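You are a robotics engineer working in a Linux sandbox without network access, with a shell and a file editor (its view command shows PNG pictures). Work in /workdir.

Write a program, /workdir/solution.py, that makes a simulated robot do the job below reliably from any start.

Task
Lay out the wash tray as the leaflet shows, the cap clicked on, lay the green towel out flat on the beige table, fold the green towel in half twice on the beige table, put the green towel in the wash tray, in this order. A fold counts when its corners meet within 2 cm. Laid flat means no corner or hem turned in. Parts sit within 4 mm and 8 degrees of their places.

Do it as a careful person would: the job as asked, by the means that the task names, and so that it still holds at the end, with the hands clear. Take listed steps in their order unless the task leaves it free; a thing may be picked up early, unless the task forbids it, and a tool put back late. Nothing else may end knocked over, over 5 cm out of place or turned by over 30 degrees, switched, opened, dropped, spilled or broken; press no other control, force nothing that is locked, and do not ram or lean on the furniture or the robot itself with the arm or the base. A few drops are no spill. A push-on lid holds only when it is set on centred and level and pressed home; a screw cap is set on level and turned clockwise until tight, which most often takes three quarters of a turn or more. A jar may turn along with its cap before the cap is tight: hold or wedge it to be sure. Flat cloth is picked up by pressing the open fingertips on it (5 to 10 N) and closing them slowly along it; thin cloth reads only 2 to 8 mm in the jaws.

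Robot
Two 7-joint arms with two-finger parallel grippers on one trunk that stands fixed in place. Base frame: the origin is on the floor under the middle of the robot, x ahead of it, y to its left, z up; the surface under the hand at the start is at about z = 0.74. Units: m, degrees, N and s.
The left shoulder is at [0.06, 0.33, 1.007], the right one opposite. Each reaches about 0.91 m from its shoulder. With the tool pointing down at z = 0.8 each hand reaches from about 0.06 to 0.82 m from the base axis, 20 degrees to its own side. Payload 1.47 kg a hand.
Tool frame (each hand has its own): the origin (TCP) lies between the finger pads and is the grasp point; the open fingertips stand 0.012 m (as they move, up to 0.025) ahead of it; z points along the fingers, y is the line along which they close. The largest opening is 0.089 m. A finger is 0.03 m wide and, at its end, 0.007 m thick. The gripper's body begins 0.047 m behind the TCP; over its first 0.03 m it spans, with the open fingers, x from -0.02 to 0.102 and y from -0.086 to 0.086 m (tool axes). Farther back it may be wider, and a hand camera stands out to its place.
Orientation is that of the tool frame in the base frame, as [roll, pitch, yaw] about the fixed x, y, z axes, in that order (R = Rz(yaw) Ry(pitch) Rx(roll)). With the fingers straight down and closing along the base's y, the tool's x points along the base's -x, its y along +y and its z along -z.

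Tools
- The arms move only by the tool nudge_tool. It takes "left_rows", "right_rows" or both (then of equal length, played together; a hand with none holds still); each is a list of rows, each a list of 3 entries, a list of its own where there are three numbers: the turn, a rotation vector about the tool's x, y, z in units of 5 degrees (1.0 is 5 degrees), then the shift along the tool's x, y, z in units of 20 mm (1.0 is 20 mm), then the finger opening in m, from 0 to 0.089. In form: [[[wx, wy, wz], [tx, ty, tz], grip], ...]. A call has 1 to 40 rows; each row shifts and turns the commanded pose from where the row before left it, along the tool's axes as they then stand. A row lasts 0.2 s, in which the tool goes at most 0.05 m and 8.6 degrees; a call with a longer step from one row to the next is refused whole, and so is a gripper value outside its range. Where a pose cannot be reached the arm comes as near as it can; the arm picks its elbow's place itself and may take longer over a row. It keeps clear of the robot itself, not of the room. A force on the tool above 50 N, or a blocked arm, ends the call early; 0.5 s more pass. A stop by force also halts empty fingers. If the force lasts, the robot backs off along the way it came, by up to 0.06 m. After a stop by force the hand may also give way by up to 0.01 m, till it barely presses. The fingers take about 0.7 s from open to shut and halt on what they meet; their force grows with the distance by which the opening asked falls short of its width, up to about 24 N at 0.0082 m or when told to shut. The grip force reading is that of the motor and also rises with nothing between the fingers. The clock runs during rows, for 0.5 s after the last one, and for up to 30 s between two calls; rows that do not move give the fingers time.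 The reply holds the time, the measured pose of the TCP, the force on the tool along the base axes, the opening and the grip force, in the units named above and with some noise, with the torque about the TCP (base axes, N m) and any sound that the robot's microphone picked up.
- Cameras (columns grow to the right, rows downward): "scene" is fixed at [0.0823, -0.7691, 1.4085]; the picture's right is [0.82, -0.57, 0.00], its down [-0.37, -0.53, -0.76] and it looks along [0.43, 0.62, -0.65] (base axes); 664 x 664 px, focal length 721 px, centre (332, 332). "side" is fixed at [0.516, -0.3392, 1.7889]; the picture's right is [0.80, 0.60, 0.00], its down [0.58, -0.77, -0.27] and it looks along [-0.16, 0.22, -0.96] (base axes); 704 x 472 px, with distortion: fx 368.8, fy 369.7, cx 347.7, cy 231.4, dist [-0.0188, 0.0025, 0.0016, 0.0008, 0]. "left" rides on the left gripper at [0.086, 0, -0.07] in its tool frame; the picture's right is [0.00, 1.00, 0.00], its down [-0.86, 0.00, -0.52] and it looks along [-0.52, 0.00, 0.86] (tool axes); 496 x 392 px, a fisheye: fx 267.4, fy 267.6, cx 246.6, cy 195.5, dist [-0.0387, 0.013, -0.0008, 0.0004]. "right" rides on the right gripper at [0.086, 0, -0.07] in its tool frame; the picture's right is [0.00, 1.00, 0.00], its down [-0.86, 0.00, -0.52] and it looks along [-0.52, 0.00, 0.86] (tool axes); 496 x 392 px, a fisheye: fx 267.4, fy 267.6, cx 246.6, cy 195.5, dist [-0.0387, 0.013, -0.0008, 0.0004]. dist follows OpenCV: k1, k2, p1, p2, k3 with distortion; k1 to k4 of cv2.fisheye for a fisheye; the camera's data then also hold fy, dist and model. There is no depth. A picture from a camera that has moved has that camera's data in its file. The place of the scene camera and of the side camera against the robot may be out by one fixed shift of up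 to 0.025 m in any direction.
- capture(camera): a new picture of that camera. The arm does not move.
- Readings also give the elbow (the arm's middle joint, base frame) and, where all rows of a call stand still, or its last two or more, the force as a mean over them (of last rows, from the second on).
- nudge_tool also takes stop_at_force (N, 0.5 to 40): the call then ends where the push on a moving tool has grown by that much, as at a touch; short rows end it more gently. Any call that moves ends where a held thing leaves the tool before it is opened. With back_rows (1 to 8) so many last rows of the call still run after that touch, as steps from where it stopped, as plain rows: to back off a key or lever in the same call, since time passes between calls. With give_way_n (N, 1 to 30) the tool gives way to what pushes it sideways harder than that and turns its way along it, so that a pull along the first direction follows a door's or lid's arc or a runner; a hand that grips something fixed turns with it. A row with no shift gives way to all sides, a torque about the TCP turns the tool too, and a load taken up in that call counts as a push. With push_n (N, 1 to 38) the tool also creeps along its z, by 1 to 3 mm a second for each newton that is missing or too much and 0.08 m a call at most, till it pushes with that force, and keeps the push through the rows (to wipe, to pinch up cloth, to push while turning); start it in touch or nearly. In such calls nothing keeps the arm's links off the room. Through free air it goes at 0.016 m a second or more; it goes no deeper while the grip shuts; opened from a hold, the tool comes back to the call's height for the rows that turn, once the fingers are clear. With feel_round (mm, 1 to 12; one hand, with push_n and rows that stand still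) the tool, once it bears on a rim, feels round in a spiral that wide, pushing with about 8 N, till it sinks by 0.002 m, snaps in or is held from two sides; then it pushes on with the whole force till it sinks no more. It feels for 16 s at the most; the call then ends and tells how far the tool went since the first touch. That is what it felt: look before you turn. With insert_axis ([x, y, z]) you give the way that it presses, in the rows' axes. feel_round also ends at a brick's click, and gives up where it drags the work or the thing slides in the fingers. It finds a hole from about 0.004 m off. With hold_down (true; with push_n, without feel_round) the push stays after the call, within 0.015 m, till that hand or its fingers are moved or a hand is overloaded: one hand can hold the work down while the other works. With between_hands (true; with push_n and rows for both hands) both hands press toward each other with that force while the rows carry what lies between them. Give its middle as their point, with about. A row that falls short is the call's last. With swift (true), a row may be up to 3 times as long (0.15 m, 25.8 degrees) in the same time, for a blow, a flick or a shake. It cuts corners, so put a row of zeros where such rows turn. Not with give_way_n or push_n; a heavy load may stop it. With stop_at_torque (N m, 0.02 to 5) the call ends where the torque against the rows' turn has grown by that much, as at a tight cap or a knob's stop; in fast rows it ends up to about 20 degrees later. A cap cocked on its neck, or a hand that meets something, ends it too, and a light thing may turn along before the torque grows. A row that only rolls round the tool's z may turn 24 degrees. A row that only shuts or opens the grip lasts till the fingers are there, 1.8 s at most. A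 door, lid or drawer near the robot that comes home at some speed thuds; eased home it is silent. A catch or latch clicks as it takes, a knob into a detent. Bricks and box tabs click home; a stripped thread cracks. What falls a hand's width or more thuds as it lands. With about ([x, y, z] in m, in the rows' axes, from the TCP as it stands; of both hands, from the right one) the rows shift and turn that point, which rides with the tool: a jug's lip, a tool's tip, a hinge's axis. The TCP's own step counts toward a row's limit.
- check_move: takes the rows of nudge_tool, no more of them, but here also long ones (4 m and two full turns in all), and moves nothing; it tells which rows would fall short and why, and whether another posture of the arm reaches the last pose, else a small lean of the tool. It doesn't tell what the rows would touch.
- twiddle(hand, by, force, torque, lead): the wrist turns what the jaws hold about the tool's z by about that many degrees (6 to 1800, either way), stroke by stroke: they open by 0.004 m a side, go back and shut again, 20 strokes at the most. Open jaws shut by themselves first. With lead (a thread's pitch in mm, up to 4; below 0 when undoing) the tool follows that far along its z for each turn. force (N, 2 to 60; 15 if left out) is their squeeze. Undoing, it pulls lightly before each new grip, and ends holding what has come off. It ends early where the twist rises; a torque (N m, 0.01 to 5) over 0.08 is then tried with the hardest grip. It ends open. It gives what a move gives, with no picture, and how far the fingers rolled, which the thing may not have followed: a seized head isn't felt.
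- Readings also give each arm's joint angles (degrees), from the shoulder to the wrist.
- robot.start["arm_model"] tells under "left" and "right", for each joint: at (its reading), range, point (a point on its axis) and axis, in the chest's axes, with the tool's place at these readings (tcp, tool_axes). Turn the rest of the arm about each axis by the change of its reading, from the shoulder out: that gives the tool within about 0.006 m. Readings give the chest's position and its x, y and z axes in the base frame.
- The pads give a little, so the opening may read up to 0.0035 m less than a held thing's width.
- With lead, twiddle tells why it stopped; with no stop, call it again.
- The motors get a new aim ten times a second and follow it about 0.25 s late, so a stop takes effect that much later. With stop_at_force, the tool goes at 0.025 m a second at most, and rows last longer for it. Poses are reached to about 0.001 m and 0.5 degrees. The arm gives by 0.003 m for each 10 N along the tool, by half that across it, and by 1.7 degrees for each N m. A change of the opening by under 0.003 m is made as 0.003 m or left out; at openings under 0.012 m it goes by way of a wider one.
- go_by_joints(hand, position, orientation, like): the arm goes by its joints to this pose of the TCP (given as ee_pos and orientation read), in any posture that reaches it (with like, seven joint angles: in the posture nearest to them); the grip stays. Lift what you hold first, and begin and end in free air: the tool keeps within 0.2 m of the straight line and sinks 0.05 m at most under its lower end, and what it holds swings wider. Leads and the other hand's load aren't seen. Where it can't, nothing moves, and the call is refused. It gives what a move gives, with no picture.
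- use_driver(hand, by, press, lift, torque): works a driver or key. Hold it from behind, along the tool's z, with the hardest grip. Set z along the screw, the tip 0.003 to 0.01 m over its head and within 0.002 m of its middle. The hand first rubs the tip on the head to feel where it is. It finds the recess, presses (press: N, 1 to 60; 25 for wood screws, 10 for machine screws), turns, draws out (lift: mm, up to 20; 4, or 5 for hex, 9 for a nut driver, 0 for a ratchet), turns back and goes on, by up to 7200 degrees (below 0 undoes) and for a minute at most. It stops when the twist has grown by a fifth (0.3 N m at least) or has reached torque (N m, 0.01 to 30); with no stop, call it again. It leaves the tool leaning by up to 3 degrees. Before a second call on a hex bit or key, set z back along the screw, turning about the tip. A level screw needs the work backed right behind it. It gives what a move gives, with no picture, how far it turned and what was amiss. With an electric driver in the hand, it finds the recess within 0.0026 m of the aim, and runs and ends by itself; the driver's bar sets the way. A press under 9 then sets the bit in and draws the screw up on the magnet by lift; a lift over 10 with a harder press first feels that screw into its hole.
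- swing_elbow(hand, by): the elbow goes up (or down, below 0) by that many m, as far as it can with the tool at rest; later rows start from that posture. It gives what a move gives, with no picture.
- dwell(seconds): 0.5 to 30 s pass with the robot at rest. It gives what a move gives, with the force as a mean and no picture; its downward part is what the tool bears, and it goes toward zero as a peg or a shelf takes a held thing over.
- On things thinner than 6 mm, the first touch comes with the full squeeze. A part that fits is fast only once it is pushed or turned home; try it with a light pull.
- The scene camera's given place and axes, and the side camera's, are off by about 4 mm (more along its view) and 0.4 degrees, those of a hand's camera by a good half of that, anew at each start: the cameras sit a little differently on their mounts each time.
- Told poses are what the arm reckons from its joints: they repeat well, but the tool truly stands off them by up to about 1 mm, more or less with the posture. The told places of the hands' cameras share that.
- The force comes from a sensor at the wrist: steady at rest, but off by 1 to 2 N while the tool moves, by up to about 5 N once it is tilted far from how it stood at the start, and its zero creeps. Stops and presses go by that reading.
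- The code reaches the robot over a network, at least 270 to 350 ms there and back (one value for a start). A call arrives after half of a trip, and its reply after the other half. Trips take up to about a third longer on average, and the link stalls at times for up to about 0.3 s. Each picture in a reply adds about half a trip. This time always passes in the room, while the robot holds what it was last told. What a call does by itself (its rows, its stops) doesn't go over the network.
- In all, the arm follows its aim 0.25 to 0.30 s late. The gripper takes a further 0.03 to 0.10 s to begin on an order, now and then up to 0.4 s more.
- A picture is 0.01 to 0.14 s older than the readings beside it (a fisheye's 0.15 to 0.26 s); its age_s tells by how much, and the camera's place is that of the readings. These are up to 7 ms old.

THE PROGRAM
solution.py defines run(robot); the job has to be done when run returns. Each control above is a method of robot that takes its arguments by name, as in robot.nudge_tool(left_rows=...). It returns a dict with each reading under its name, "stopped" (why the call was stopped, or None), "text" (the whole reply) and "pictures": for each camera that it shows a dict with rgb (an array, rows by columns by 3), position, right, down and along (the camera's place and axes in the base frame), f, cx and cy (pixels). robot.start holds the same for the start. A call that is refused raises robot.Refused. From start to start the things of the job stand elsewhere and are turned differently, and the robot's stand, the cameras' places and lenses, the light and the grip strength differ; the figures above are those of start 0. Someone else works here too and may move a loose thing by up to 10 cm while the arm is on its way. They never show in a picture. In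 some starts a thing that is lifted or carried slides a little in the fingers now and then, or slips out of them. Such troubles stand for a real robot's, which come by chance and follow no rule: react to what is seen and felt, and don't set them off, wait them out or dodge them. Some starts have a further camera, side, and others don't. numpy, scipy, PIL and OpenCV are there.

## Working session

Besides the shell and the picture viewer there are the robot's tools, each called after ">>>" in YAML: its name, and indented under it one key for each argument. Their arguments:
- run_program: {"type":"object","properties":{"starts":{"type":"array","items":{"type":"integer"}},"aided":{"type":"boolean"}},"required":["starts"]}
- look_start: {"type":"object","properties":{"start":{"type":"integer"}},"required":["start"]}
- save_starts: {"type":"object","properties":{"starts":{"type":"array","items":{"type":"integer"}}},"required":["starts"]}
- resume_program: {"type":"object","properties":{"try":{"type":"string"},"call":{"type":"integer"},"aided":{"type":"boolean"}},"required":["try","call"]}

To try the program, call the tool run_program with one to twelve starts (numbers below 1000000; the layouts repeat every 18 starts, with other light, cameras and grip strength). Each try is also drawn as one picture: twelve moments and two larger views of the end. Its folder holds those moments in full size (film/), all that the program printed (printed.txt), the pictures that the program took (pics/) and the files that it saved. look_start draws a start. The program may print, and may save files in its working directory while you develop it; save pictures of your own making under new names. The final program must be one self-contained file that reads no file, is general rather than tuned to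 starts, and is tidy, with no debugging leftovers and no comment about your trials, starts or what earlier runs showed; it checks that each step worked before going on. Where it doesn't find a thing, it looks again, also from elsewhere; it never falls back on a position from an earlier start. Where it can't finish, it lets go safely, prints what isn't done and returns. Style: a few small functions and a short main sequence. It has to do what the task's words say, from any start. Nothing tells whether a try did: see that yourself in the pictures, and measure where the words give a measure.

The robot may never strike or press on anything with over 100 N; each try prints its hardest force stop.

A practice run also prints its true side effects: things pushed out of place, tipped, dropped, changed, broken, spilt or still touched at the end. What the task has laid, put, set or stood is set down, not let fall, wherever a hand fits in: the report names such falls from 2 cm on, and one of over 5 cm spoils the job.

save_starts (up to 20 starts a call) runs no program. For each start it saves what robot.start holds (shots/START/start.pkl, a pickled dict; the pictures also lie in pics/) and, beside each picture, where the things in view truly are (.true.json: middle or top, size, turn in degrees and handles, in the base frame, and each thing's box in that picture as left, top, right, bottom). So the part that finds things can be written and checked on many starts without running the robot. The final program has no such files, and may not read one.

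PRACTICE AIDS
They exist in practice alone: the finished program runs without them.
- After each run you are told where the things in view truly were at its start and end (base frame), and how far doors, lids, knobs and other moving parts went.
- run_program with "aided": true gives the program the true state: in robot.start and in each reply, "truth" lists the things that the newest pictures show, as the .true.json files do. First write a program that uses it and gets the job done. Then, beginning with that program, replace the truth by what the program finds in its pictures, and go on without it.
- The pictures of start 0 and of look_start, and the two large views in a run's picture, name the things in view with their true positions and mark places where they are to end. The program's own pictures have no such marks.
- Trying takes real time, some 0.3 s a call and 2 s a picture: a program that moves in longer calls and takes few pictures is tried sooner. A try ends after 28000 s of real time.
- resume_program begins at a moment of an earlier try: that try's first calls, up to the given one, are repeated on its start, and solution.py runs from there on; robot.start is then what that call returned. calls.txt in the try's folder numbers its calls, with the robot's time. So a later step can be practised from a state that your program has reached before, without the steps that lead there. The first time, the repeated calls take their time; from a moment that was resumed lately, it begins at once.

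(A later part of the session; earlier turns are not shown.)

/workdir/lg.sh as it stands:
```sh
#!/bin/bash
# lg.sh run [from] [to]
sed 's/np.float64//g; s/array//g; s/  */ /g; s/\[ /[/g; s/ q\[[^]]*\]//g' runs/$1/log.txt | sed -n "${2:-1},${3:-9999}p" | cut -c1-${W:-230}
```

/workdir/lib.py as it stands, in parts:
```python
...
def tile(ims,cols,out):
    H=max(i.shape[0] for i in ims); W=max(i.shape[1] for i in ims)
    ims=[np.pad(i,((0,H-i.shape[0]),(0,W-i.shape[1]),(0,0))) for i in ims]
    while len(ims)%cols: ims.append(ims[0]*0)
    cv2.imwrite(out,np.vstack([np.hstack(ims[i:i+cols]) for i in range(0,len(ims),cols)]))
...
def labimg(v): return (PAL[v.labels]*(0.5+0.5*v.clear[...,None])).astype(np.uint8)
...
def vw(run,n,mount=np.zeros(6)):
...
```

```bash
cd /workdir && W=330 ./lg.sh 007_start12 76 130 | grep -v 'capture\|go_by'
```

```text
 TRUE white soap dish [0.549, -0.207, 0.793] -90.0 1
inhand (([0.5492, -0.2095, 0.0456, 90.2567]), (0.8513513513513513)) [0.5505 -0.2076 0.05 90.0168] tray (([0.4457, -0.2914, 0. , 0.2447]), (0.4444444444444444))
 #56 115.0 nudge r [0.5505, -0.2072, 0.8211] F[-0.4, -0.3, -0.3] g58.0/27 
 TRUE white soap dish [0.55, -0.207, 0.794] -90.0 1
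 #57 117.9 nudge {'stop_at_force': 4} r [0.551, -0.2064, 0.8014] F[0.1, -0.4, -0.6] g58.0/26 STOP
 TRUE white soap dish [0.551, -0.206, 0.774] -90.0 1
 TRUE wash tray [0.445, -0.291, 0.754] -90.0 0
 #58 135.7 nudge {'push_n': 8, 'feel_round': 5} r [0.5538, -0.2005, 0.7958] F[-0.71, -0.41, 7.46] g58.0/27 the right tool went since the first touch: [0.0027, 0.006, -0.0003]
 TRUE white soap dish [0.554, -0.2, 0.769] -90.0 0
 TRUE wash tray [0.447, -0.285, 0.754] -90.0 0
 #59 138.3 nudge r [0.5536, -0.2006, 0.7957] F[-0.27, -0.29, 0.45] g69.9/0 
 #60 139.8 nudge r [0.5538, -0.2021, 0.8437] F[-0.3, -0.3, 0.1] g70.5/0 
 #61 141.6 nudge r [0.5529, -0.2017, 1.0098] F[-0.4, -0.2, 0.3] g69.9/0 
 #63 148.6 nudge r [0.5515, -0.2069, 0.8484] F[0.0, -0.2, 0.6] g88.9/0 
 #65 151.1 nudge r [0.5504, -0.2078, 1.0089] F[0.3, -0.2, -0.2] g88.9/0 
 #67 155.5 nudge r [0.5501, -0.2074, 0.8482] F[0.2, -0.3, 0.5] g88.9/0 
spot soap dish [0.5543 -0.2009 0.02 89.5409] 0.99 [0.0, (0.99)]
seated soap dish 0.007689482310505798 0.4759139516630597 (([0.5542, -0.2009, 0.0198, 89.5554]), (1.0)) [0.5505 -0.2076 0.02 90.0168]
plan soap dish ((0.0015585731217406078), 'right', (0, 0, 0.058), ([0.5505, -0.2076, 0.02 , 90.0168])) [0.5543 -0.2009 0.8212]
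 #69 158.6 nudge r [0.5499, -0.2088, 1.0083] F[0.1, -0.2, 0.1] g88.9/0 
 #71 164.3 nudge r [0.5547, -0.2008, 0.9021] F[-0.1, -0.1, 0.4] g88.9/0 
spot soap dish [0.5536 -0.2026 0.02 89.5816] 1.0 [(0.51), (1.0)]
 #73 166.4 nudge r [0.5531, -0.2023, 0.8411] F[-0.2, -0.3, 0.4] g88.9/0 
spot soap dish [0.554 -0.2018 0.02 89.7177] 1.0 [(0.49), (1.0)]
 #75 168.5 nudge r [0.5545, -0.2015, 0.8212] F[-0.2, -0.1, 0.3] g77.5/0 
 #76 170.8 nudge {'stop_at_force': 5} r [0.5533, -0.2023, 0.7912] F[-0.3, -0.2, 0.2] g77.5/0 
 #77 172.6 nudge r [0.5533, -0.2023, 0.7914] F[-0.33, -0.3, 0.31] g62.4/0 
 #78 174.8 nudge r [0.5534, -0.2023, 0.7915] F[-0.28, -0.56, 0.92] g58.0/27 
inhand (([0.5535, -0.2011, 0.0205, 89.6391]), (0.8266666666666667)) [0.554 -0.2018 0.02 89.7177]
 #80 179.1 nudge r [0.5508, -0.2082, 0.8205] F[-0.2, -0.2, -0.6] g58.0/28 
 TRUE white soap dish [0.551, -0.206, 0.798] -90.0 0
inhand (([0.5509, -0.2076, 0.0503, 90.1969]), (0.863013698630137)) [0.5505 -0.2076 0.05 90.0168] tray (([0.4475, -0.287 , 0. , -0.3883]), (0.4666666666666667))
 #82 181.0 nudge r [0.5503, -0.2068, 0.8213] F[0.0, -0.3, -0.3] g58.0/27 
 TRUE white soap dish [0.55, -0.205, 0.799] -90.0 0
 #83 183.9 nudge {'stop_at_force': 4} r [0.5511, -0.2081, 0.7994] F[0.2, 0.1, 0.4] g58.0/27 STOP
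 TRUE white soap dish [0.551, -0.206, 0.777] -90.0 0
 #84 201.7 nudge {'push_n': 8, 'feel_round': 5} r [0.5575, -0.2082, 0.7962] F[-0.68, -0.29, 7.44] g58.0/28 the right tool went since the first touch: [0.006, -0.0003, -0.0029]
 TRUE white soap dish [0.557, -0.207, 0.774] -92.0 4
 TRUE wash tray [0.45, -0.283, 0.754] -92.0 0
 #85 204.3 nudge r [0.5572, -0.2086, 0.796] F[-0.15, -0.12, 0.35] g70.5/0 
 TRUE white soap dish [0.557, -0.207, 0.773] -92.0 5
 #86 205.8 nudge r [0.5561, -0.2099, 0.8428] F[-0.5, -0.5, 0.1] g70.5/0 
 #87 207.6 nudge r [0.5557, -0.2104, 1.0095] F[-0.4, -0.2, 0.1] g69.9/0 
 #89 214.8 nudge r [0.5508, -0.2075, 0.8481] F[-0.1, -0.2, 0.2] g88.9/0 
```

```bash
cd /workdir && for s in 0 3 4 7 10; do echo == $s; W=250 ./lg.sh 007_start$s | grep -A1 'inhand.*tray\|seated\|Failed\|feel_round\|Error' | grep -v '^--\|capture\|go_by' | head -24; done
```

```text
== 0
inhand (([0.5008, -0.3076, 0.0508, 89.8367]), (0.8732394366197183)) [0.5001 -0.3065 0.05 90.0677] tray (([0.3949, -0.3911, 0. , -0.1326]), (0.5777777777777777))
 #39 70.2 nudge r [0.4998, -0.3062, 0.8211] F[0.1, 0.1, -0.9] g58.0/23 
seated soap dish 0.00027903077592445445 0.10139981498228678 (([0.5003, -0.3061, 0.0207, 90.1785]), (1.0)) [0.5001 -0.3065 0.02 90.0677]
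plan soap ((0.015045466036634371), 'right', (180, -15, 0.044), ([0.535 , -0.1598, 0. , 17.9313])) [0.7233 0.0248 0.8248]
inhand (([0.5353, -0.1606, 0.0434, 18.6713]), (0.7375)) [0.535 -0.1598 0.048 17.9313] tray (([0.3936, -0.3923, 0. , 0.1122]), (0.3333333333333333))
 #64 112.8 nudge r [0.5303, -0.1609, 0.8061] F[-0.6, 0.3, -1.2] g44.0/23 
inhand (([0.5017, -0.3069, 0.0536, 90.462 ]), (0.8133333333333334)) [0.5003 -0.3063 0.053 90.1691] tray (([0.3947, -0.3911, 0. , -0.1494]), (0.5555555555555556))
 #79 136.0 nudge r [0.4998, -0.3061, 0.8299] F[0.0, 0.3, -1.0] g44.0/24 
seated soap 0.00036815323086718 0.8110100996885876 (([0.5003, -0.3051, 0.0257, 90.3764]), (0.99375)) [0.5003 -0.3063 0.023 90.1691]
plan scrubber ((0.020145874644359872), 'right', (0, 0, 0.032), ([0.5003, -0.3985, 0.016 , 180.0677])) [0.6032 -0.0391 0.8536]
inhand (([0.4991, -0.3995, 0.0706, 179.5469]), (0.65)) [0.5003 -0.3985 0.073 180.0677] tray (([0.3938, -0.39 , 0. , 0.0666]), (1.0))
 #140 249.4 nudge r [0.5004, -0.3988, 0.8264] F[0.1, 0.2, -0.3] g31.9/23 
 raise Failed(f"the {part.name} is not in its place")
<run_path>.Failed: the scrubber is not in its place

== 3
inhand (([0.4162, -0.1599, 0.0479, 95.2263]), (0.7413793103448276)) [0.4155 -0.1599 0.048 95.138 ] tray (([0.3956, -0.3899, 0. , 0.0321]), 0.0)
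 #38 73.5 nudge r [0.4165, -0.1677, 0.7999] F[0.6, -0.2, -0.7] g58.1/27 
inhand (([0.501 , -0.307 , 0.0507, 90.4741]), (0.8787878787878788)) [0.5006 -0.3066 0.05 90.0321] tray (([0.395 , -0.3901, 0. , 0.1477]), (0.4444444444444444))
 #55 105.7 nudge r [0.5002, -0.306, 0.8209] F[-0.1, 0.0, -0.8] g58.1/28 
 #57 126.4 nudge {'push_n': 8, 'feel_round': 5} r [0.4954, -0.3048, 0.7909] F[-0.36, -0.19, 7.15] g58.1/27 the right tool went since the first touch: [-0.0055, 0.0019, -0.0001]
 TRUE white soap dish [0.495, -0.305, 0.769] -90.0 0
seated soap dish 0.004591139706837838 0.05988597892637415 (([0.4961, -0.3058, 0.0193, 89.871 ]), (1.0)) [0.5006 -0.3066 0.02 90.0321]
plan soap dish ((0.0013628987652004303), 'right', (0, 0, 0.058), ([0.5006, -0.3066, 0.02 , 90.0321])) [0.4961 -0.3054 0.8212]
inhand (([0.5011, -0.3063, 0.0507, 90.0918]), (0.8450704225352113)) [0.5006 -0.3066 0.05 90.0321] tray (([0.3899, -0.3916, 0. , -0.0119]), (0.4))
 #81 170.0 nudge r [0.4997, -0.3071, 0.8212] F[-0.2, -0.1, -0.8] g58.1/28 
 #83 181.0 nudge {'push_n': 8, 'feel_round': 5} r [0.4954, -0.3049, 0.7915] F[-1.02, -0.1, 6.53] g58.1/27 STOP the right tool went since the first touch: [-0.0062, 0.0012, -0.0078] stopped in row 5 (right hand): it sank and bears again, or is held fr
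 TRUE white soap dish [0.495, -0.305, 0.769] -90.0 0
seated soap dish 0.004296078918811725 0.08130061127688748 (([0.4964, -0.3053, 0.0205, 89.9597]), (1.0)) [0.5006 -0.3066 0.02 90.0321]
plan soap dish ((0.0013664697318119257), 'right', (0, 0, 0.058), ([0.5006, -0.3066, 0.02 , 90.0321])) [0.4964 -0.3055 0.8212]
inhand (([0.4998, -0.3066, 0.0513, 90.0314]), (0.8450704225352113)) [0.5006 -0.3066 0.05 90.0321] tray (([0.3895, -0.3907, 0. , 0.0725]), (0.4))
 #107 224.5 nudge r [0.5001, -0.3066, 0.8212] F[-0.1, -0.1, -0.7] g58.1/28 
 #109 240.0 nudge {'push_n': 8, 'feel_round': 5} r [0.4937, -0.3049, 0.7909] F[-0.52, 0.23, 6.82] g58.1/28 STOP the right tool went since the first touch: [-0.0072, 0.0018, -0.0076] stopped in row 5 (right hand): it sank and bears again, or is held f
 TRUE white soap dish [0.493, -0.305, 0.769] -89.0 0
seated soap dish 0.006540724941138013 0.6469766543334146 (([0.4942, -0.3052, 0.0202, 90.6942]), (0.99375)) [0.5006 -0.3066 0.02 90.0321]
plan soap dish ((0.0013154265416679013), 'right', (180, 0, 0.058), ([0.5006, -0.3066, 0.02 , 90.0321])) [0.4942 -0.3053 0.8212]
inhand (([0.5016, -0.3068, 0.0492, 90.089 ]), (0.9166666666666666)) [0.5006 -0.3066 0.05 90.0321] tray (([0.3882, -0.3924, 0. , 0.2023]), (0.4888888888888889))
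 #133 279.9 nudge r [0.5005, -0.307, 0.8208] F[-0.3, 0.0, -0.6] g58.1/28 
 #135 299.7 nudge {'push_n': 8, 'feel_round': 5} r [0.4941, -0.3067, 0.7917] F[-0.67, 0.07, 6.95] g58.1/27 STOP the right tool went since the first touch: [-0.0074, 0.0003, -0.0079] stopped in row 5 (right hand): it sank and bears again, or is held f
 TRUE white soap dish [0.494, -0.306, 0.769] -90.0 0
== 4
inhand (([0.6012, -0.3574, 0.05 , 90.3805]), (0.8767123287671232)) [0.6008 -0.3568 0.05 90.015 ] tray (([0.4952, -0.4415, 0. , 0.005 ]), (0.4444444444444444))
 #39 68.9 nudge r [0.6002, -0.3568, 0.8212] F[-0.1, 0.1, -0.9] g58.1/22 
 #41 89.5 nudge {'push_n': 8, 'feel_round': 5} r [0.5956, -0.3537, 0.7908] F[-0.36, 0.17, 7.12] g58.1/22 the right tool went since the first touch: [-0.0066, 0.0023, -0.0053]
 TRUE white soap dish [0.595, -0.354, 0.769] 89.0 0
seated soap dish 0.0050835371350595945 0.49943615371846306 (([0.5966, -0.3536, 0.021 , 89.4105]), (1.0)) [0.6008 -0.3568 0.02 90.015 ]
plan soap dish ((0.0013552248850192457), 'right', (0, 0, 0.058), ([0.6008, -0.3568, 0.02 , 90.015 ])) [0.5965 -0.354 0.8212]
inhand (([0.6012, -0.3562, 0.0516, 89.736 ]), (0.8695652173913043)) [0.6008 -0.3568 0.05 90.015 ] tray (([0.4906, -0.4406, 0. , 0.0202]), (0.35555555555555557))
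 #65 132.8 nudge r [0.6011, -0.3567, 0.8208] F[0.0, 0.4, -0.6] g58.1/23 
 #67 146.7 nudge {'push_n': 8, 'feel_round': 5} r [0.5951, -0.3599, 0.7905] F[-0.77, 0.75, 6.69] g58.1/22 STOP the right tool went since the first touch: [-0.0067, -0.0035, -0.0079] stopped in row 5 (right hand): it sank and bears again, or is held f
 TRUE white soap dish [0.595, -0.359, 0.769] 90.0 0
seated soap dish 0.005953366469974157 0.1092461337885311 (([0.5957, -0.3597, 0.0201, 89.9095]), (0.9875)) [0.6008 -0.3568 0.02 90.015 ]
plan soap dish ((0.0016605252527599618), 'right', (0, 0, 0.058), ([0.6008, -0.3568, 0.02 , 90.015 ])) [0.5957 -0.3597 0.8212]
inhand (([0.601 , -0.356 , 0.0514, 90.2256]), (0.8309859154929577)) [0.6008 -0.3568 0.05 90.015 ] tray (([0.4887, -0.4443, 0. , -0.2331]), (0.37777777777777777))
 #91 188.8 nudge r [0.5997, -0.3574, 0.821] F[0.1, 0.2, -0.7] g58.1/25 
 #93 200.1 nudge {'push_n': 8, 'feel_round': 5} r [0.5963, -0.3546, 0.7906] F[-0.76, 0.49, 6.41] g58.1/24 STOP the right tool went since the first touch: [-0.0057, 0.0019, -0.0079] stopped in row 5 (right hand): it sank and bears again, or is held fr
 TRUE white soap dish [0.596, -0.354, 0.769] 90.0 0
seated soap dish 0.004454753055151939 0.17642001302424148 (([0.597 , -0.3544, 0.0208, 89.9407]), (1.0)) [0.6008 -0.3568 0.02 90.015 ]
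plan soap dish ((0.0014415605252620818), 'right', (0, 0, 0.058), ([0.6008, -0.3568, 0.02 , 90.015 ])) [0.5969 -0.3546 0.8212]
inhand (([0.6009, -0.3558, 0.0516, 90.24 ]), (0.8333333333333334)) [0.6008 -0.3568 0.05 90.015 ] tray (([0.491 , -0.4407, 0. , 0.3721]), (0.4))
 #117 244.0 nudge r [0.6005, -0.3574, 0.8207] F[-0.2, 0.3, -0.6] g58.1/22 
 #119 258.1 nudge {'push_n': 8, 'feel_round': 5} r [0.5954, -0.3561, 0.7906] F[-0.58, 0.63, 6.8] g58.1/22 STOP the right tool went since the first touch: [-0.0063, 0.0004, -0.0079] stopped in row 5 (right hand): it sank and bears again, or is held fr
 TRUE white soap dish [0.595, -0.355, 0.769] 90.0 0
seated soap dish 0.004936842601942855 0.15502905765077912 (([0.596 , -0.3558, 0.0207, 90.1897]), (1.0)) [0.6008 -0.3568 0.02 90.015 ]
plan soap dish ((0.0012921407873020176), 'right', (180, 0, 0.058), ([0.6008, -0.3568, 0.02 , 90.015 ])) [0.5959 -0.3561 0.8212]
== 7
inhand (([0.5989, -0.1545, 0.0509, 90.2966]), (0.875)) [0.6 -0.1562 0.05 90.1503] tray (([0.4948, -0.2414, 0. , 0.3034]), (0.4))
 #39 79.8 nudge r [0.6006, -0.1557, 0.821] F[0.2, -0.1, -0.6] g58.1/28 
seated soap dish 0.0024962764499580348 0.16315291775273977 (([0.5998, -0.1536, 0.0208, 89.9993]), (1.0)) [0.6 -0.1562 0.02 90.1503]
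plan soap ((0.04416147747766228), 'left', (0, 0, 0.044), ([0.6346, -0.0094, 0. , 65.9924])) [0.6563 0.11 0.8254]
inhand (([0.6386, -0.0086, 0.0443, 65.9844]), (0.7837837837837838)) [0.6346 -0.0094 0.048 65.9924] tray (([0.4952, -0.2397, 0. , 0.1503]), 0.0)
 #65 129.1 nudge l [0.6347, -0.0099, 0.808] F[0.0, -0.1, -0.9] g44.0/27 
inhand (([0.5991, -0.1515, 0.0521, 90.1727]), (0.8181818181818182)) [0.5998 -0.1537 0.053 89.9872] tray (([0.4946, -0.2403, 0. , 0.2497]), (0.5111111111111111))
 #83 165.9 nudge r [0.6006, -0.1534, 0.8295] F[0.1, -0.1, -0.6] g44.0/28 
seated soap 0.0011356068973132725 1.0821516337087047 (([0.5993, -0.1531, 0.0259, 90.0873]), (0.9875)) [0.5998 -0.1537 0.023 89.9872]
plan scrubber ((0.019612094129433447), 'left', (90, -15, 0.076), ([0.6346, -0.0094, 0. , 52.1085])) [0.7828 0.1607 0.8204]
inhand (([0.6349, -0.0059, 0.0436, 52.1205]), (0.7721518987341772)) [0.6346 -0.0094 0.048 52.1085] tray (([0.4974, -0.2414, 0. , 0.0127]), (0.6222222222222222))
 #109 218.6 nudge l [0.6339, -0.0068, 0.8029] F[0.3, -0.8, -0.6] g75.9/28 
inhand (([0.6005, -0.2481, 0.0721, 180.6307]), (0.6375)) [0.6002 -0.2482 0.073 180.1503] tray (([0.4935, -0.2401, 0. , 0.1311]), (1.0))
 #127 261.9 nudge r [0.6009, -0.2492, 0.8262] F[-0.2, 0.0, 0.0] g31.9/28 
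seated scrubber 0.001975274531510599 0.06968653998490026 (([0.6014, -0.2488, 0.0178, 180.0228]), (0.875)) [0.6002 -0.2482 0.016 0.1503]
plan bottle ((0.06685637934032339), 'left', (20, 0, 0.05), ([0.6346, -0.0094, 0. , -22.042 ])) [0.6809 0.2369 0.8566]
inhand (([0.6396, -0.0121, 0.0415, -22.042 ]), (0.47058823529411764)) [0.6346 -0.0094 0.048 -22.042 ] tray (([0.4914, -0.2422, 0. , -0.4207]), (0.4444444444444444))
 #153 308.3 nudge l [0.6345, -0.0108, 0.8396] F[0.1, -0.2, -0.4] g49.5/26 
inhand (([0.6014, -0.3305, 0.0752, 180.1503]), (0.5106382978723404)) [0.6005 -0.3305 0.073 180.1503] tray (([0.4935, -0.2407, 0. , 0.3053]), (0.7288135593220338))
 #171 343.8 nudge r [0.6012, -0.3307, 0.8449] F[0.1, -0.2, 0.0] g49.9/27 
seated bottle 0.0019978282694677312 58.34969289061502 (([0.6021, -0.3301, 0.008 , -121.5 ]), (0.85625)) [0.6005 -0.3305 0.006 180.1503]
plan bottle ((0.018009565707277516), 'right', (0, 0, 0.05), ([0.6005, -0.3305, 0.006 , 180.1503])) [0.6024 -0.331 0.8566]
inhand (([0.6018, -0.3311, 0.0415, 180.1503]), (0.35185185185185186)) [0.6005 -0.3305 0.048 180.1503] tray (([0.4942, -0.2409, 0. , 0.4943]), (0.7551020408163265))
 #194 381.0 nudge r [0.6004, -0.3306, 0.845] F[0.2, 0.0, 0.1] g49.9/27 
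== 10
inhand (([0.5518, -0.3535, 0.0501, 90.4104]), (0.9863013698630136)) [0.55 -0.3551 0.05 90.1179] tray (([0.4453, -0.4393, 0. , -0.0635]), (0.7333333333333333))
 #38 76.2 nudge r [0.5502, -0.3541, 0.8215] F[0.1, 0.1, -0.6] g58.1/27 
seated soap dish 0.0019795464810801805 0.1360333123229509 (([0.5508, -0.3531, 0.0203, 90.2599]), (0.99375)) [0.55 -0.3551 0.02 90.1179]
plan soap ((0.01550978582558376), 'right', (0, 0, 0.044), ([0.5508, -0.3533, 0.023 , 90.2539])) [0.507 -0.2254 0.8304]
inhand (([0.5502, -0.3529, 0.0515, 90.296 ]), (0.821917808219178)) [0.5508 -0.3533 0.053 90.2539] tray (([0.4445, -0.4395, 0. , 0.229 ]), (0.4666666666666667))
 #63 116.8 nudge r [0.5502, -0.3526, 0.83] F[0.1, 0.3, -0.7] g44.0/28 
seated soap 0.002505752306975284 0.5698373915114558 (([0.5523, -0.3542, 0.0246, 90.5003]), (1.0)) [0.5508 -0.3533 0.023 90.2539]
plan scrubber ((0.006765412506593231), 'left', (0, -15, 0.032), ([0.5846, -0.1483, 0. , 93.5753])) [0.7198 0.009 0.8279]
inhand (([0.5831, -0.1477, 0.0452, 93.6073]), (0.9444444444444444)) [0.5846 -0.1483 0.048 93.5753] tray (([0.4452, -0.4386, 0. , 0.1179]), 0.0)
 #89 171.7 nudge l [0.5842, -0.1444, 0.8102] F[-0.2, -0.7, -0.5] g31.8/26 
inhand (([0.5503, -0.4473, 0.0722, 179.1632]), (0.6533333333333333)) [0.5502 -0.4471 0.073 180.1179] tray (([0.4444, -0.4392, 0. , 0.2541]), (1.0))
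 #107 208.9 nudge r [0.5499, -0.4469, 0.8272] F[0.0, 0.2, 0.1] g31.8/27 
seated scrubber 0.0028869434182421136 0.29475214894409874 (([0.5528, -0.4481, 0.0179, 180.4063]), (0.825)) [0.5502 -0.4471 0.016 0.1179]
plan bottle ((0.024062587984088977), 'right', (0, 0, 0.05), ([0.5504, -0.5294, 0.006 , 180.1179])) [0.6329 0.0497 0.8816]
inhand (([0.5509, -0.5291, 0.0702, 180.1179]), (0.3888888888888889)) [0.5504 -0.5294 0.073 180.1179] tray (([0.4441, -0.4391, 0. , 0.1929]), (0.7586206896551724))
 #132 254.9 nudge r [0.5504, -0.5295, 0.8451] F[0.3, 0.3, 0.2] g50.0/27 
seated bottle 0.0013036364631717901 14.882093131102636 (([0.5515, -0.5296, 0.007 , -165. ]), (0.8375)) [0.5504 -0.5294 0.006 180.1179]
plan bottle ((0.01805239962696711), 'right', (0, 0, 0.05), ([0.5504, -0.5294, 0.006 , 180.1179])) [0.5515 -0.5301 0.8566]
inhand (([0.5554, -0.5291, 0.0434, 180.1179]), (0.3508771929824561)) [0.5504 -0.5294 0.048 180.1179] tray (([0.4445, -0.4396, 0. , 0.334 ]), (0.8076923076923077))
 #157 294.4 nudge r [0.5506, -0.5292, 0.8445] F[0.3, 0.0, 0.1] g49.2/25 
seated bottle 0.004082267922473248 5.882093131102636 (([0.5544, -0.5297, 0.007 , -174. ]), (0.7875)) [0.5504 -0.5294 0.006 180.1179]
plan bottle ((0.018001056818572565), 'right', (0, 0, 0.05), ([0.5504, -0.5294, 0.006 , 180.1179])) [0.5544 -0.53 0.8566]
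inhand (([0.5545, -0.5288, 0.0454, 180.1179]), (0.41509433962264153)) [0.5504 -0.5294 0.048 180.1179] tray (([0.4457, -0.4407, 0. , 0.7394]), (0.7884615384615384))
 #182 334.4 nudge r [0.5494, -0.5298, 0.8442] F[0.5, 0.1, 0.1] g48.8/27 
```

```bash
cd /workdir && for s in 0 3 4 7 10; do echo == $s; W=150 ./lg.sh 007_start$s | grep -A1 "stop_at_force': 4" | grep -v '^--\|capture\|go_by' | head -20; done; grep -n "" runs/007_start3/calls.txt | sed -n 55,58p | cut -c1-600
```

```text
== 0
 #40 73.6 nudge {'stop_at_force': 4} r [0.4997, -0.307, 0.7907] F[0.3, 0.0, 0.0] g58.0/23 STOP
 TRUE white soap dish [0.5, -0.305, 0.769] -90.0 0
 #65 116.2 nudge {'stop_at_force': 4} r [0.5309, -0.1615, 0.7776] F[-0.4, -0.2, 0.1] g44.0/23 STOP
 TRUE pink soap [0.537, -0.159, 0.753] -162.0 0
 #80 139.3 nudge {'stop_at_force': 4} r [0.4998, -0.306, 0.8019] F[0.0, 0.3, 0.6] g44.0/23 STOP
 TRUE pink soap [0.5, -0.305, 0.777] -90.0 0
 #141 252.6 nudge {'stop_at_force': 4} r [0.5005, -0.398, 0.7988] F[0.0, 0.4, -0.3] g31.9/23 STOP
 TRUE orange hand scrubber [0.503, -0.398, 0.773] -90.0 0
== 3
 #39 76.9 nudge {'stop_at_force': 4} r [0.4164, -0.1675, 0.77] F[0.9, -0.1, 0.0] g58.1/27 STOP
 TRUE white soap dish [0.416, -0.159, 0.749] -85.0 0
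 #56 108.8 nudge {'stop_at_force': 4} r [0.5003, -0.3075, 0.7967] F[-0.3, -0.1, -0.7] g58.1/27 STOP
 TRUE white soap dish [0.5, -0.308, 0.775] -90.0 0
 #82 172.8 nudge {'stop_at_force': 4} r [0.5014, -0.3064, 0.7994] F[-0.2, -0.1, 0.4] g58.1/27 STOP
 TRUE white soap dish [0.501, -0.306, 0.777] -90.0 0
 #108 227.3 nudge {'stop_at_force': 4} r [0.5, -0.3069, 0.7988] F[-0.2, -0.1, 0.2] g58.1/28 STOP
 TRUE white soap dish [0.5, -0.307, 0.777] -90.0 1
 #134 282.8 nudge {'stop_at_force': 4} r [0.501, -0.307, 0.7999] F[-0.1, -0.1, 0.2] g58.1/27 STOP
 TRUE white soap dish [0.501, -0.306, 0.777] -90.0 0
== 4
 #40 72.0 nudge {'stop_at_force': 4} r [0.6015, -0.3559, 0.7963] F[-0.7, 0.6, -0.3] g58.1/23 STOP
 TRUE white soap dish [0.602, -0.356, 0.774] 90.0 0
 #66 135.7 nudge {'stop_at_force': 4} r [0.6012, -0.3565, 0.7986] F[0.1, 0.4, 0.1] g58.1/22 STOP
 TRUE white soap dish [0.601, -0.356, 0.777] 90.0 0
 #92 191.7 nudge {'stop_at_force': 4} r [0.6012, -0.3562, 0.799] F[0.2, 0.5, 0.2] g58.1/25 STOP
 TRUE white soap dish [0.601, -0.356, 0.777] 91.0 0
 #118 246.8 nudge {'stop_at_force': 4} r [0.6012, -0.3565, 0.7986] F[0.0, 0.3, 0.4] g58.1/22 STOP
 TRUE white soap dish [0.601, -0.356, 0.777] 90.0 0
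 #144 300.0 nudge {'stop_at_force': 4} r [0.6016, -0.3565, 0.7994] F[-0.1, 0.4, 0.4] g58.1/22 STOP
 TRUE white soap dish [0.601, -0.355, 0.777] 90.0 0
== 7
 #40 83.5 nudge {'stop_at_force': 4} r [0.5997, -0.1556, 0.7914] F[-0.1, -0.4, 0.0] g58.1/27 STOP
 TRUE white soap dish [0.6, -0.154, 0.769] -90.0 0
 #66 132.7 nudge {'stop_at_force': 4} l [0.6348, -0.0101, 0.7775] F[0.0, 0.1, 0.3] g44.0/28 STOP
 TRUE pink soap [0.636, -0.008, 0.753] 66.0 0
 #84 169.2 nudge {'stop_at_force': 4} r [0.5992, -0.1535, 0.8013] F[0.4, -0.4, 0.0] g44.0/27 STOP
 TRUE pink soap [0.599, -0.153, 0.777] 90.0 0
 #110 222.1 nudge {'stop_at_force': 4} l [0.6328, -0.0077, 0.7724] F[0.1, -0.5, -0.1] g75.9/27 STOP
 TRUE orange hand scrubber [0.634, -0.008, 0.755] 142.0 0
 #128 265.2 nudge {'stop_at_force': 4} r [0.6, -0.248, 0.7989] F[-0.2, -0.1, 0.2] g31.9/27 STOP
 TRUE orange hand scrubber [0.601, -0.248, 0.773] -90.0 0
 #154 311.8 nudge {'stop_at_force': 4} l [0.6355, -0.01, 0.809] F[0.0, -0.2, 0.6] g49.5/27 STOP
 TRUE yellow lotion bottle [0.637, -0.01, 0.793] 65.0 0
 #172 347.0 nudge {'stop_at_force': 4} r [0.6003, -0.3306, 0.8175] F[0.5, -0.3, 0.1] g49.9/27 STOP
 TRUE orange hand scrubber [0.602, -0.248, 0.773] -90.0 0
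 #195 384.4 nudge {'stop_at_force': 4} r [0.6004, -0.3307, 0.8157] F[0.4, -0.2, 0.4] g49.9/27 STOP
 TRUE white soap dish [0.601, -0.154, 0.769] -89.0 0
== 10
 #39 79.5 nudge {'stop_at_force': 4} r [0.5501, -0.3554, 0.7915] F[0.3, -0.2, 0.5] g58.1/27 STOP
 TRUE white soap dish [0.55, -0.355, 0.769] 90.0 0
 #64 120.0 nudge {'stop_at_force': 4} r [0.5509, -0.3537, 0.8018] F[-0.1, -0.1, 0.3] g44.0/28 STOP
 TRUE pink soap [0.551, -0.355, 0.777] -90.0 0
 #90 175.3 nudge {'stop_at_force': 4} l [0.5843, -0.1438, 0.7805] F[0.0, -0.7, 0.5] g31.8/27 STOP
 TRUE orange hand scrubber [0.585, -0.149, 0.755] 4.0 0
 #108 212.1 nudge {'stop_at_force': 4} r [0.5509, -0.4475, 0.7984] F[0.2, 0.2, 0.5] g31.8/27 STOP
 TRUE orange hand scrubber [0.552, -0.448, 0.773] 90.0 0
 #133 258.1 nudge {'stop_at_force': 4} r [0.5505, -0.5298, 0.8163] F[0.3, 0.3, 0.2] g50.0/26 STOP
 TRUE yellow lotion bottle [0.551, -0.531, 0.801] -87.0 0
 #158 297.8 nudge {'stop_at_force': 4} r [0.551, -0.5302, 0.8146] F[0.2, 0.3, 0.5] g49.2/25 STOP
 TRUE white soap dish [0.551, -0.355, 0.769] 91.0 0
 #183 337.9 nudge {'stop_at_force': 4} r [0.5513, -0.5301, 0.8151] F[0.1, 0.3, 0.8] g48.8/26 STOP
 TRUE yellow lotion bottle [0.553, -0.531, 0.801] -103.0 1
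 #206 373.7 nudge {'stop_at_force': 4} r [0.5502, -0.5291, 0.8144] F[0.4, 0.0, 0.2] g50.0/27 STOP
 TRUE yellow lotion bottle [0.552, -0.53, 0.801] -153.0 0
 #231 415.2 nudge {'stop_at_force': 4} r [0.5504, -0.5298, 0.8148] F[0.4, 0.0, 0.3] g49.6/27 STOP
 TRUE yellow lotion bottle [0.554, -0.53, 0.801] -95.0 0
55:55 105.7 s nudge_tool
56:56 108.8 s nudge_tool
57:57 126.4 s nudge_tool
58:58 128.9 s nudge_tool
```

```bash
cd /workdir && W=200 ./lg.sh 007_start0 | sed -n '/plan scrubber/,$p' | grep 'plan\|spot\|TRUE\|STOP\|nudge.*g[2-6]' | head -30;  W=200 ./lg.sh 007_start10 | sed -n '/plan bottle/,$p' | grep 'plan\|spot\|TRUE yel\|capt' | head -32
```

```text
plan scrubber ((0.020145874644359872), 'right', (0, 0, 0.032), ([0.5003, -0.3985, 0.016 , 180.0677])) [0.6032 -0.0391 0.8536]
spot scrubber [0.6012 -0.0417 0. 173.8102] 0.94 [(0.94), (0.94)]
 TRUE orange hand scrubber [0.563, -0.048, 0.755] -98.0 0
 TRUE orange hand scrubber [0.518, -0.055, 0.755] -98.0 0
spot scrubber [0.5435 -0.0526 0. 174.247 ] 0.78 [(0.78), 0.0]
plan scrubber ((0.02401621238544107), 'right', (0, 0, 0.032), ([0.5003, -0.3985, 0.016 , 180.0677])) [0.5435 -0.0526 0.8536]
 TRUE orange hand scrubber [0.516, -0.056, 0.755] -98.0 0
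spot scrubber [0.5151 -0.0561 0. 171.1501] 0.91 [(0.91), (0.45)]
plan scrubber ((0.02401579278827896), 'right', (0, 0, 0.032), ([0.5003, -0.3985, 0.016 , 180.0677])) [0.5151 -0.0561 0.8536]
spot scrubber [0.5146 -0.0563 0. 171.5611] 0.9 [(0.9), (0.9)]
spot scrubber [0.5151 -0.0562 0. 171.6792] 0.72 [(0.71), (0.72)]
 #105 176.1 nudge r [0.5147, -0.0567, 0.8095] F[-0.1, 0.2, 0.1] g52.1/0 
 #106 178.1 nudge {'stop_at_force': 5} r [0.5152, -0.0562, 0.7809] F[0.1, 0.5, 0.1] g52.1/0 
 #107 179.8 nudge r [0.5152, -0.0562, 0.7812] F[-0.19, 0.4, -0.07] g36.1/0 
 #108 181.6 nudge r [0.5152, -0.0562, 0.7813] F[-0.21, 0.36, 0.01] g31.9/23 
 #110 183.9 nudge r [0.5147, -0.0707, 0.8534] F[0.0, 0.3, 0.0] g19.9/0 STOP stopped in row 4 (right hand): the held thing left the tool; the commanded pose is now the measured one
 TRUE orange hand scrubber [0.514, -0.055, 0.755] -98.0 0
 #111 186.0 nudge r [0.5147, -0.0708, 0.8535] F[-0.1, 0.18, -0.33] g44.0/0 
 #112 187.4 nudge r [0.515, -0.0703, 0.9035] F[-0.1, 0.3, -0.8] g44.0/0 
 #113 188.9 nudge r [0.5144, -0.0702, 1.0094] F[-0.2, 0.1, -0.8] g44.0/0 
spot soap dish [0.5017 -0.307 0.02 90.1062] 0.45 [(0.31), (0.45)]
spot soap [0.5017 -0.3057 0.023 90.7697] 0.95 [(0.56), (0.95)]
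spot scrubber [0.5156 -0.0536 0. 172.5735] 0.55 [(0.55)]
spot bottle [0.629 0.2515 0. 140.7686] 0.58 [(0.58), (0.58)]
spot cap [0.7376 -0.0716 0. 166.9218] 0.75 [(0.75), (0.75)]
plan scrubber ((0.024068609233896785), 'right', (0, 0, 0.032), ([0.5003, -0.3985, 0.016 , 180.0677])) [0.5156 -0.0536 0.8536]
spot scrubber [0.5133 -0.056 0. 170.9468] 0.98 [(0.98), (0.98)]
spot scrubber [0.513 -0.0561 0. 171.2358] 0.9 [(0.9), (0.9)]
 #133 237.3 nudge r [0.5129, -0.0558, 0.8105] F[-0.4, 0.5, -0.3] g51.5/0 
 #134 239.4 nudge {'stop_at_force': 5} r [0.5126, -0.0564, 0.7804] F[0.1, 0.4, 0.1] g51.5/0 
plan bottle ((0.024062587984088977), 'right', (0, 0, 0.05), ([0.5504, -0.5294, 0.006 , 180.1179])) [0.6329 0.0497 0.8816]
 #122 capture right
spot bottle [0.6349 0.0499 0. 139. ] 0.82 [(0.76), (0.82)]
 #124 capture right
spot bottle [0.6344 0.0503 0. 150.5884] 0.74 [(0.74), (0.74)]
 #129 capture right
 TRUE yellow lotion bottle [0.55, -0.53, 0.867] -87.0 0
 #131 capture right
 TRUE yellow lotion bottle [0.551, -0.53, 0.83] -87.0 0
 TRUE yellow lotion bottle [0.551, -0.531, 0.801] -87.0 0
 #139 capture right
 #143 capture right
spot bottle [0.5515 -0.5301 0.006 180.1179] 0.83 [0.0, (0.83)]
plan bottle ((0.01805239962696711), 'right', (0, 0, 0.05), ([0.5504, -0.5294, 0.006 , 180.1179])) [0.5515 -0.5301 0.8566]
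 #147 capture right
spot bottle [0.5499 -0.5313 0.006 -165. ] 0.82 [(0.72), (0.82)]
 #149 capture right
spot bottle [0.5482 -0.5311 0.006 -165. ] 0.61 [(0.44), (0.61)]
 TRUE yellow lotion bottle [0.551, -0.531, 0.801] -86.0 0
 #154 capture right
 TRUE yellow lotion bottle [0.553, -0.53, 0.843] -94.0 0
 #156 capture right
 TRUE yellow lotion bottle [0.554, -0.53, 0.831] -101.0 0
 TRUE yellow lotion bottle [0.554, -0.531, 0.801] -101.0 0
 #164 capture right
 #168 capture right
spot bottle [0.5544 -0.53 0.006 180.1179] 0.79 [0.0, (0.79)]
plan bottle ((0.018001056818572565), 'right', (0, 0, 0.05), ([0.5504, -0.5294, 0.006 , 180.1179])) [0.5544 -0.53 0.8566]
 #172 capture right
spot bottle [0.5523 -0.5305 0.006 -174. ] 0.78 [(0.72), (0.78)]
 #174 capture right
spot bottle [0.5517 -0.5303 0.006 -177.5 ] 0.56 [(0.41), (0.56)]
```

```bash
cd /workdir && W=170 ./lg.sh 007_start7 | sed -n '/plan bottle/,$p' | grep 'plan\|spot\|TRUE yel\|seated\|nudge.*g4[0-9]' | head -60; W=170 ./lg.sh 007_start10 | sed -n '/#174/,$p' | grep 'plan\|spot\|TRUE yel\|seated\|nudge.*g4[0-9]' | head -30
cat > t4.py <<'E'
exec(open('lib.py').read())
ims=[]
for run,ns in (('007_start10',(122,124,129,131,139,143,147,149)),):
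    for n in ns:
        v=vw(run,n); ims+= [v.rgb[::-1,::-1,::-1]]
    ims+=[labimg(vw(run,n))[::-1,::-1] for n in (129,139,143,149)]
tile([cv2.resize(i,None,fx=.75,fy=.75) for i in ims],4,'v/a.png')
E
python3 t4.py
```

```text
plan bottle ((0.06685637934032339), 'left', (20, 0, 0.05), ([0.6346, -0.0094, 0. , -22.042 ])) [0.6809 0.2369 0.8566]
spot bottle [0.6784 0.2346 0. -0. ] 0.64 [(0.62), (0.64)]
spot bottle [0.6802 0.2339 0. 21.7205] 0.42 [(0.42), (0.42)]
 TRUE yellow lotion bottle [0.681, 0.236, 0.793] 90.0 0
 #149 301.8 nudge l [0.6798, 0.2336, 0.8091] F[0.11, -0.23, -0.08] g49.5/27 
 TRUE yellow lotion bottle [0.682, 0.234, 0.793] 90.0 0
 #151 306.4 nudge l [0.6357, -0.0083, 0.8565] F[0.2, -0.1, -0.2] g49.5/26 
 TRUE yellow lotion bottle [0.638, -0.008, 0.841] 65.0 0
 TRUE yellow lotion bottle [0.637, -0.01, 0.84] 65.0 0
 #153 308.3 nudge l [0.6345, -0.0108, 0.8396] F[0.1, -0.2, -0.4] g49.5/26 
 TRUE yellow lotion bottle [0.636, -0.011, 0.824] 65.0 0
 #154 311.8 nudge {'stop_at_force': 4} l [0.6355, -0.01, 0.809] F[0.0, -0.2, 0.6] g49.5/27 STOP
 TRUE yellow lotion bottle [0.637, -0.01, 0.793] 65.0 0
 TRUE yellow lotion bottle [0.636, -0.01, 0.793] 65.0 0
plan bottle ((0.024007523063112154), 'right', (0, 0, 0.05), ([0.6005, -0.3305, 0.006 , 180.1503])) [0.6346 -0.0094 0.8816]
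spot bottle [0.6365 -0.0095 0. 179.0011] 0.75 [(0.75), (0.74)]
spot bottle [0.6379 -0.0101 0. 169.6933] 0.82 [(0.82), (0.81)]
 #167 334.7 nudge r [0.6383, -0.01, 0.809] F[0.29, -0.03, 0.11] g49.9/27 
 TRUE yellow lotion bottle [0.636, -0.009, 0.793] 65.0 0
 #169 341.8 nudge r [0.5989, -0.3306, 0.8828] F[0.2, -0.1, -0.2] g49.9/28 
 TRUE yellow lotion bottle [0.601, -0.33, 0.867] -93.0 0
 #171 343.8 nudge r [0.6012, -0.3307, 0.8449] F[0.1, -0.2, 0.0] g49.9/27 
 TRUE yellow lotion bottle [0.603, -0.33, 0.829] -93.0 0
 #172 347.0 nudge {'stop_at_force': 4} r [0.6003, -0.3306, 0.8175] F[0.5, -0.3, 0.1] g49.9/27 STOP
 TRUE yellow lotion bottle [0.602, -0.33, 0.801] -93.0 0
spot bottle [0.6024 -0.331 0.006 180.1503] 0.85 [0.0, (0.85)]
seated bottle 0.0019978282694677312 58.34969289061502 (([0.6021, -0.3301, 0.008 , -121.5 ]), (0.85625)) [0.6005 -0.3305 0.006 180.1503]
plan bottle ((0.018009565707277516), 'right', (0, 0, 0.05), ([0.6005, -0.3305, 0.006 , 180.1503])) [0.6024 -0.331 0.8566]
spot bottle [0.6005 -0.3318 0.006 -121.5 ] 0.86 [(0.64), (0.86)]
spot bottle [0.5998 -0.3336 0.006 -126.5 ] 0.66 [(0.47), (0.66)]
 #190 374.6 nudge r [0.6003, -0.3335, 0.8157] F[0.11, -0.18, 0.22] g49.9/27 
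 #192 379.0 nudge r [0.5999, -0.3305, 0.8562] F[0.3, 0.2, 0.0] g49.9/28 
 TRUE yellow lotion bottle [0.604, -0.33, 0.842] -148.0 0
 #194 381.0 nudge r [0.6004, -0.3306, 0.845] F[0.2, 0.0, 0.1] g49.9/27 
 TRUE yellow lotion bottle [0.604, -0.33, 0.83] -148.0 0
 #195 384.4 nudge {'stop_at_force': 4} r [0.6004, -0.3307, 0.8157] F[0.4, -0.2, 0.4] g49.9/27 STOP
 TRUE yellow lotion bottle [0.604, -0.33, 0.801] -148.0 0
spot bottle [0.6045 -0.3308 0.006 180.1503] 0.74 [0.0, (0.74)]
seated bottle 0.004005516165598652 30.349692890615074 (([0.6041, -0.3298, 0.0081, -149.5 ]), (0.725)) [0.6005 -0.3305 0.006 180.1503]
plan bottle ((0.018010527894851403), 'right', (0, 0, 0.05), ([0.6005, -0.3305, 0.006 , 180.1503])) [0.6045 -0.3308 0.8566]
spot bottle [0.601 -0.3326 0.006 -149.5 ] 0.79 [(0.5), (0.79)]
spot bottle [0.6043 -0.3311 0.006 -136. ] 0.75 [0.0, (0.75)]
seated bottle 0.0038410771179568292 51.150307109384926 (([0.604 , -0.3303, 0.0075, 129. ]), (0.73125)) [0.6005 -0.3305 0.006 180.1503]
plan bottle ((0.018004114434682562), 'right', (0, 0, 0.05), ([0.6005, -0.3305, 0.006 , 180.1503])) [0.6043 -0.3311 0.8566]
spot bottle [0.6025 -0.3278 0.006 129. ] 0.84 [(0.6), (0.84)]
spot bottle [0.6011 -0.3269 0.006 121. ] 0.61 [(0.46), (0.61)]
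spot bottle [0.5517 -0.5303 0.006 -177.5 ] 0.56 [(0.41), (0.56)]
 #178 328.4 nudge r [0.5516, -0.5306, 0.8148] F[0.31, 0.15, 0.39] g48.8/27 
 #180 332.7 nudge r [0.5518, -0.5288, 0.8563] F[0.3, 0.1, 0.0] g48.8/26 
 TRUE yellow lotion bottle [0.554, -0.529, 0.843] -103.0 1
 TRUE yellow lotion bottle [0.554, -0.53, 0.842] -103.0 1
 #182 334.4 nudge r [0.5494, -0.5298, 0.8442] F[0.5, 0.1, 0.1] g48.8/27 
 TRUE yellow lotion bottle [0.551, -0.53, 0.83] -103.0 1
 #183 337.9 nudge {'stop_at_force': 4} r [0.5513, -0.5301, 0.8151] F[0.1, 0.3, 0.8] g48.8/26 STOP
 TRUE yellow lotion bottle [0.553, -0.531, 0.801] -103.0 1
 TRUE yellow lotion bottle [0.553, -0.531, 0.801] -104.0 0
spot bottle [0.5533 -0.5298 0.006 180.1179] 0.74 [0.0, (0.74)]
seated bottle 0.0029259391650235393 51.88209313110269 (([0.5531, -0.5293, 0.0076, -128. ]), (0.7625)) [0.5504 -0.5294 0.006 180.1179]
plan bottle ((0.018001513633169562), 'right', (0, 0, 0.05), ([0.5504, -0.5294, 0.006 , 180.1179])) [0.5533 -0.5298 0.8566]
spot bottle [0.5516 -0.5306 0.006 -128. ] 0.88 [(0.69), (0.88)]
spot bottle [0.5517 -0.532 0.006 -133.5 ] 0.74 [(0.42), (0.74)]
 TRUE yellow lotion bottle [0.553, -0.53, 0.843] -153.0 0
 TRUE yellow lotion bottle [0.554, -0.53, 0.832] -153.0 0
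 TRUE yellow lotion bottle [0.552, -0.53, 0.801] -153.0 0
 TRUE yellow lotion bottle [0.553, -0.53, 0.801] -153.0 0
spot bottle [0.5532 -0.5289 0.006 180.1179] 0.66 [0.0, (0.66)]
seated bottle 0.0028584643212280336 56.11790686889731 (([0.553 , -0.5283, 0.0076, 124. ]), (0.66875)) [0.5504 -0.5294 0.006 180.1179]
plan bottle ((0.01800219336040999), 'right', (0, 0, 0.05), ([0.5504, -0.5294, 0.006 , 180.1179])) [0.5532 -0.5289 0.8566]
spot bottle [0.5512 -0.5268 0.006 124. ] 0.82 [(0.5), (0.82)]
spot bottle [0.55 -0.5264 0.006 117.5 ] 0.6 [(0.4), (0.6)]
 #226 405.9 nudge r [0.5503, -0.5269, 0.8148] F[0.38, 0.01, 0.02] g49.6/27 
 TRUE yellow lotion bottle [0.552, -0.53, 0.801] -153.0 0
 #228 410.2 nudge r [0.5501, -0.5299, 0.856] F[0.5, 0.0, 0.0] g49.6/27 
 TRUE yellow lotion bottle [0.553, -0.53, 0.842] -95.0 0
 #230 411.9 nudge r [0.5506, -0.5288, 0.845] F[0.5, -0.1, 0.0] g49.6/27 
 TRUE yellow lotion bottle [0.554, -0.53, 0.831] -95.0 0
```

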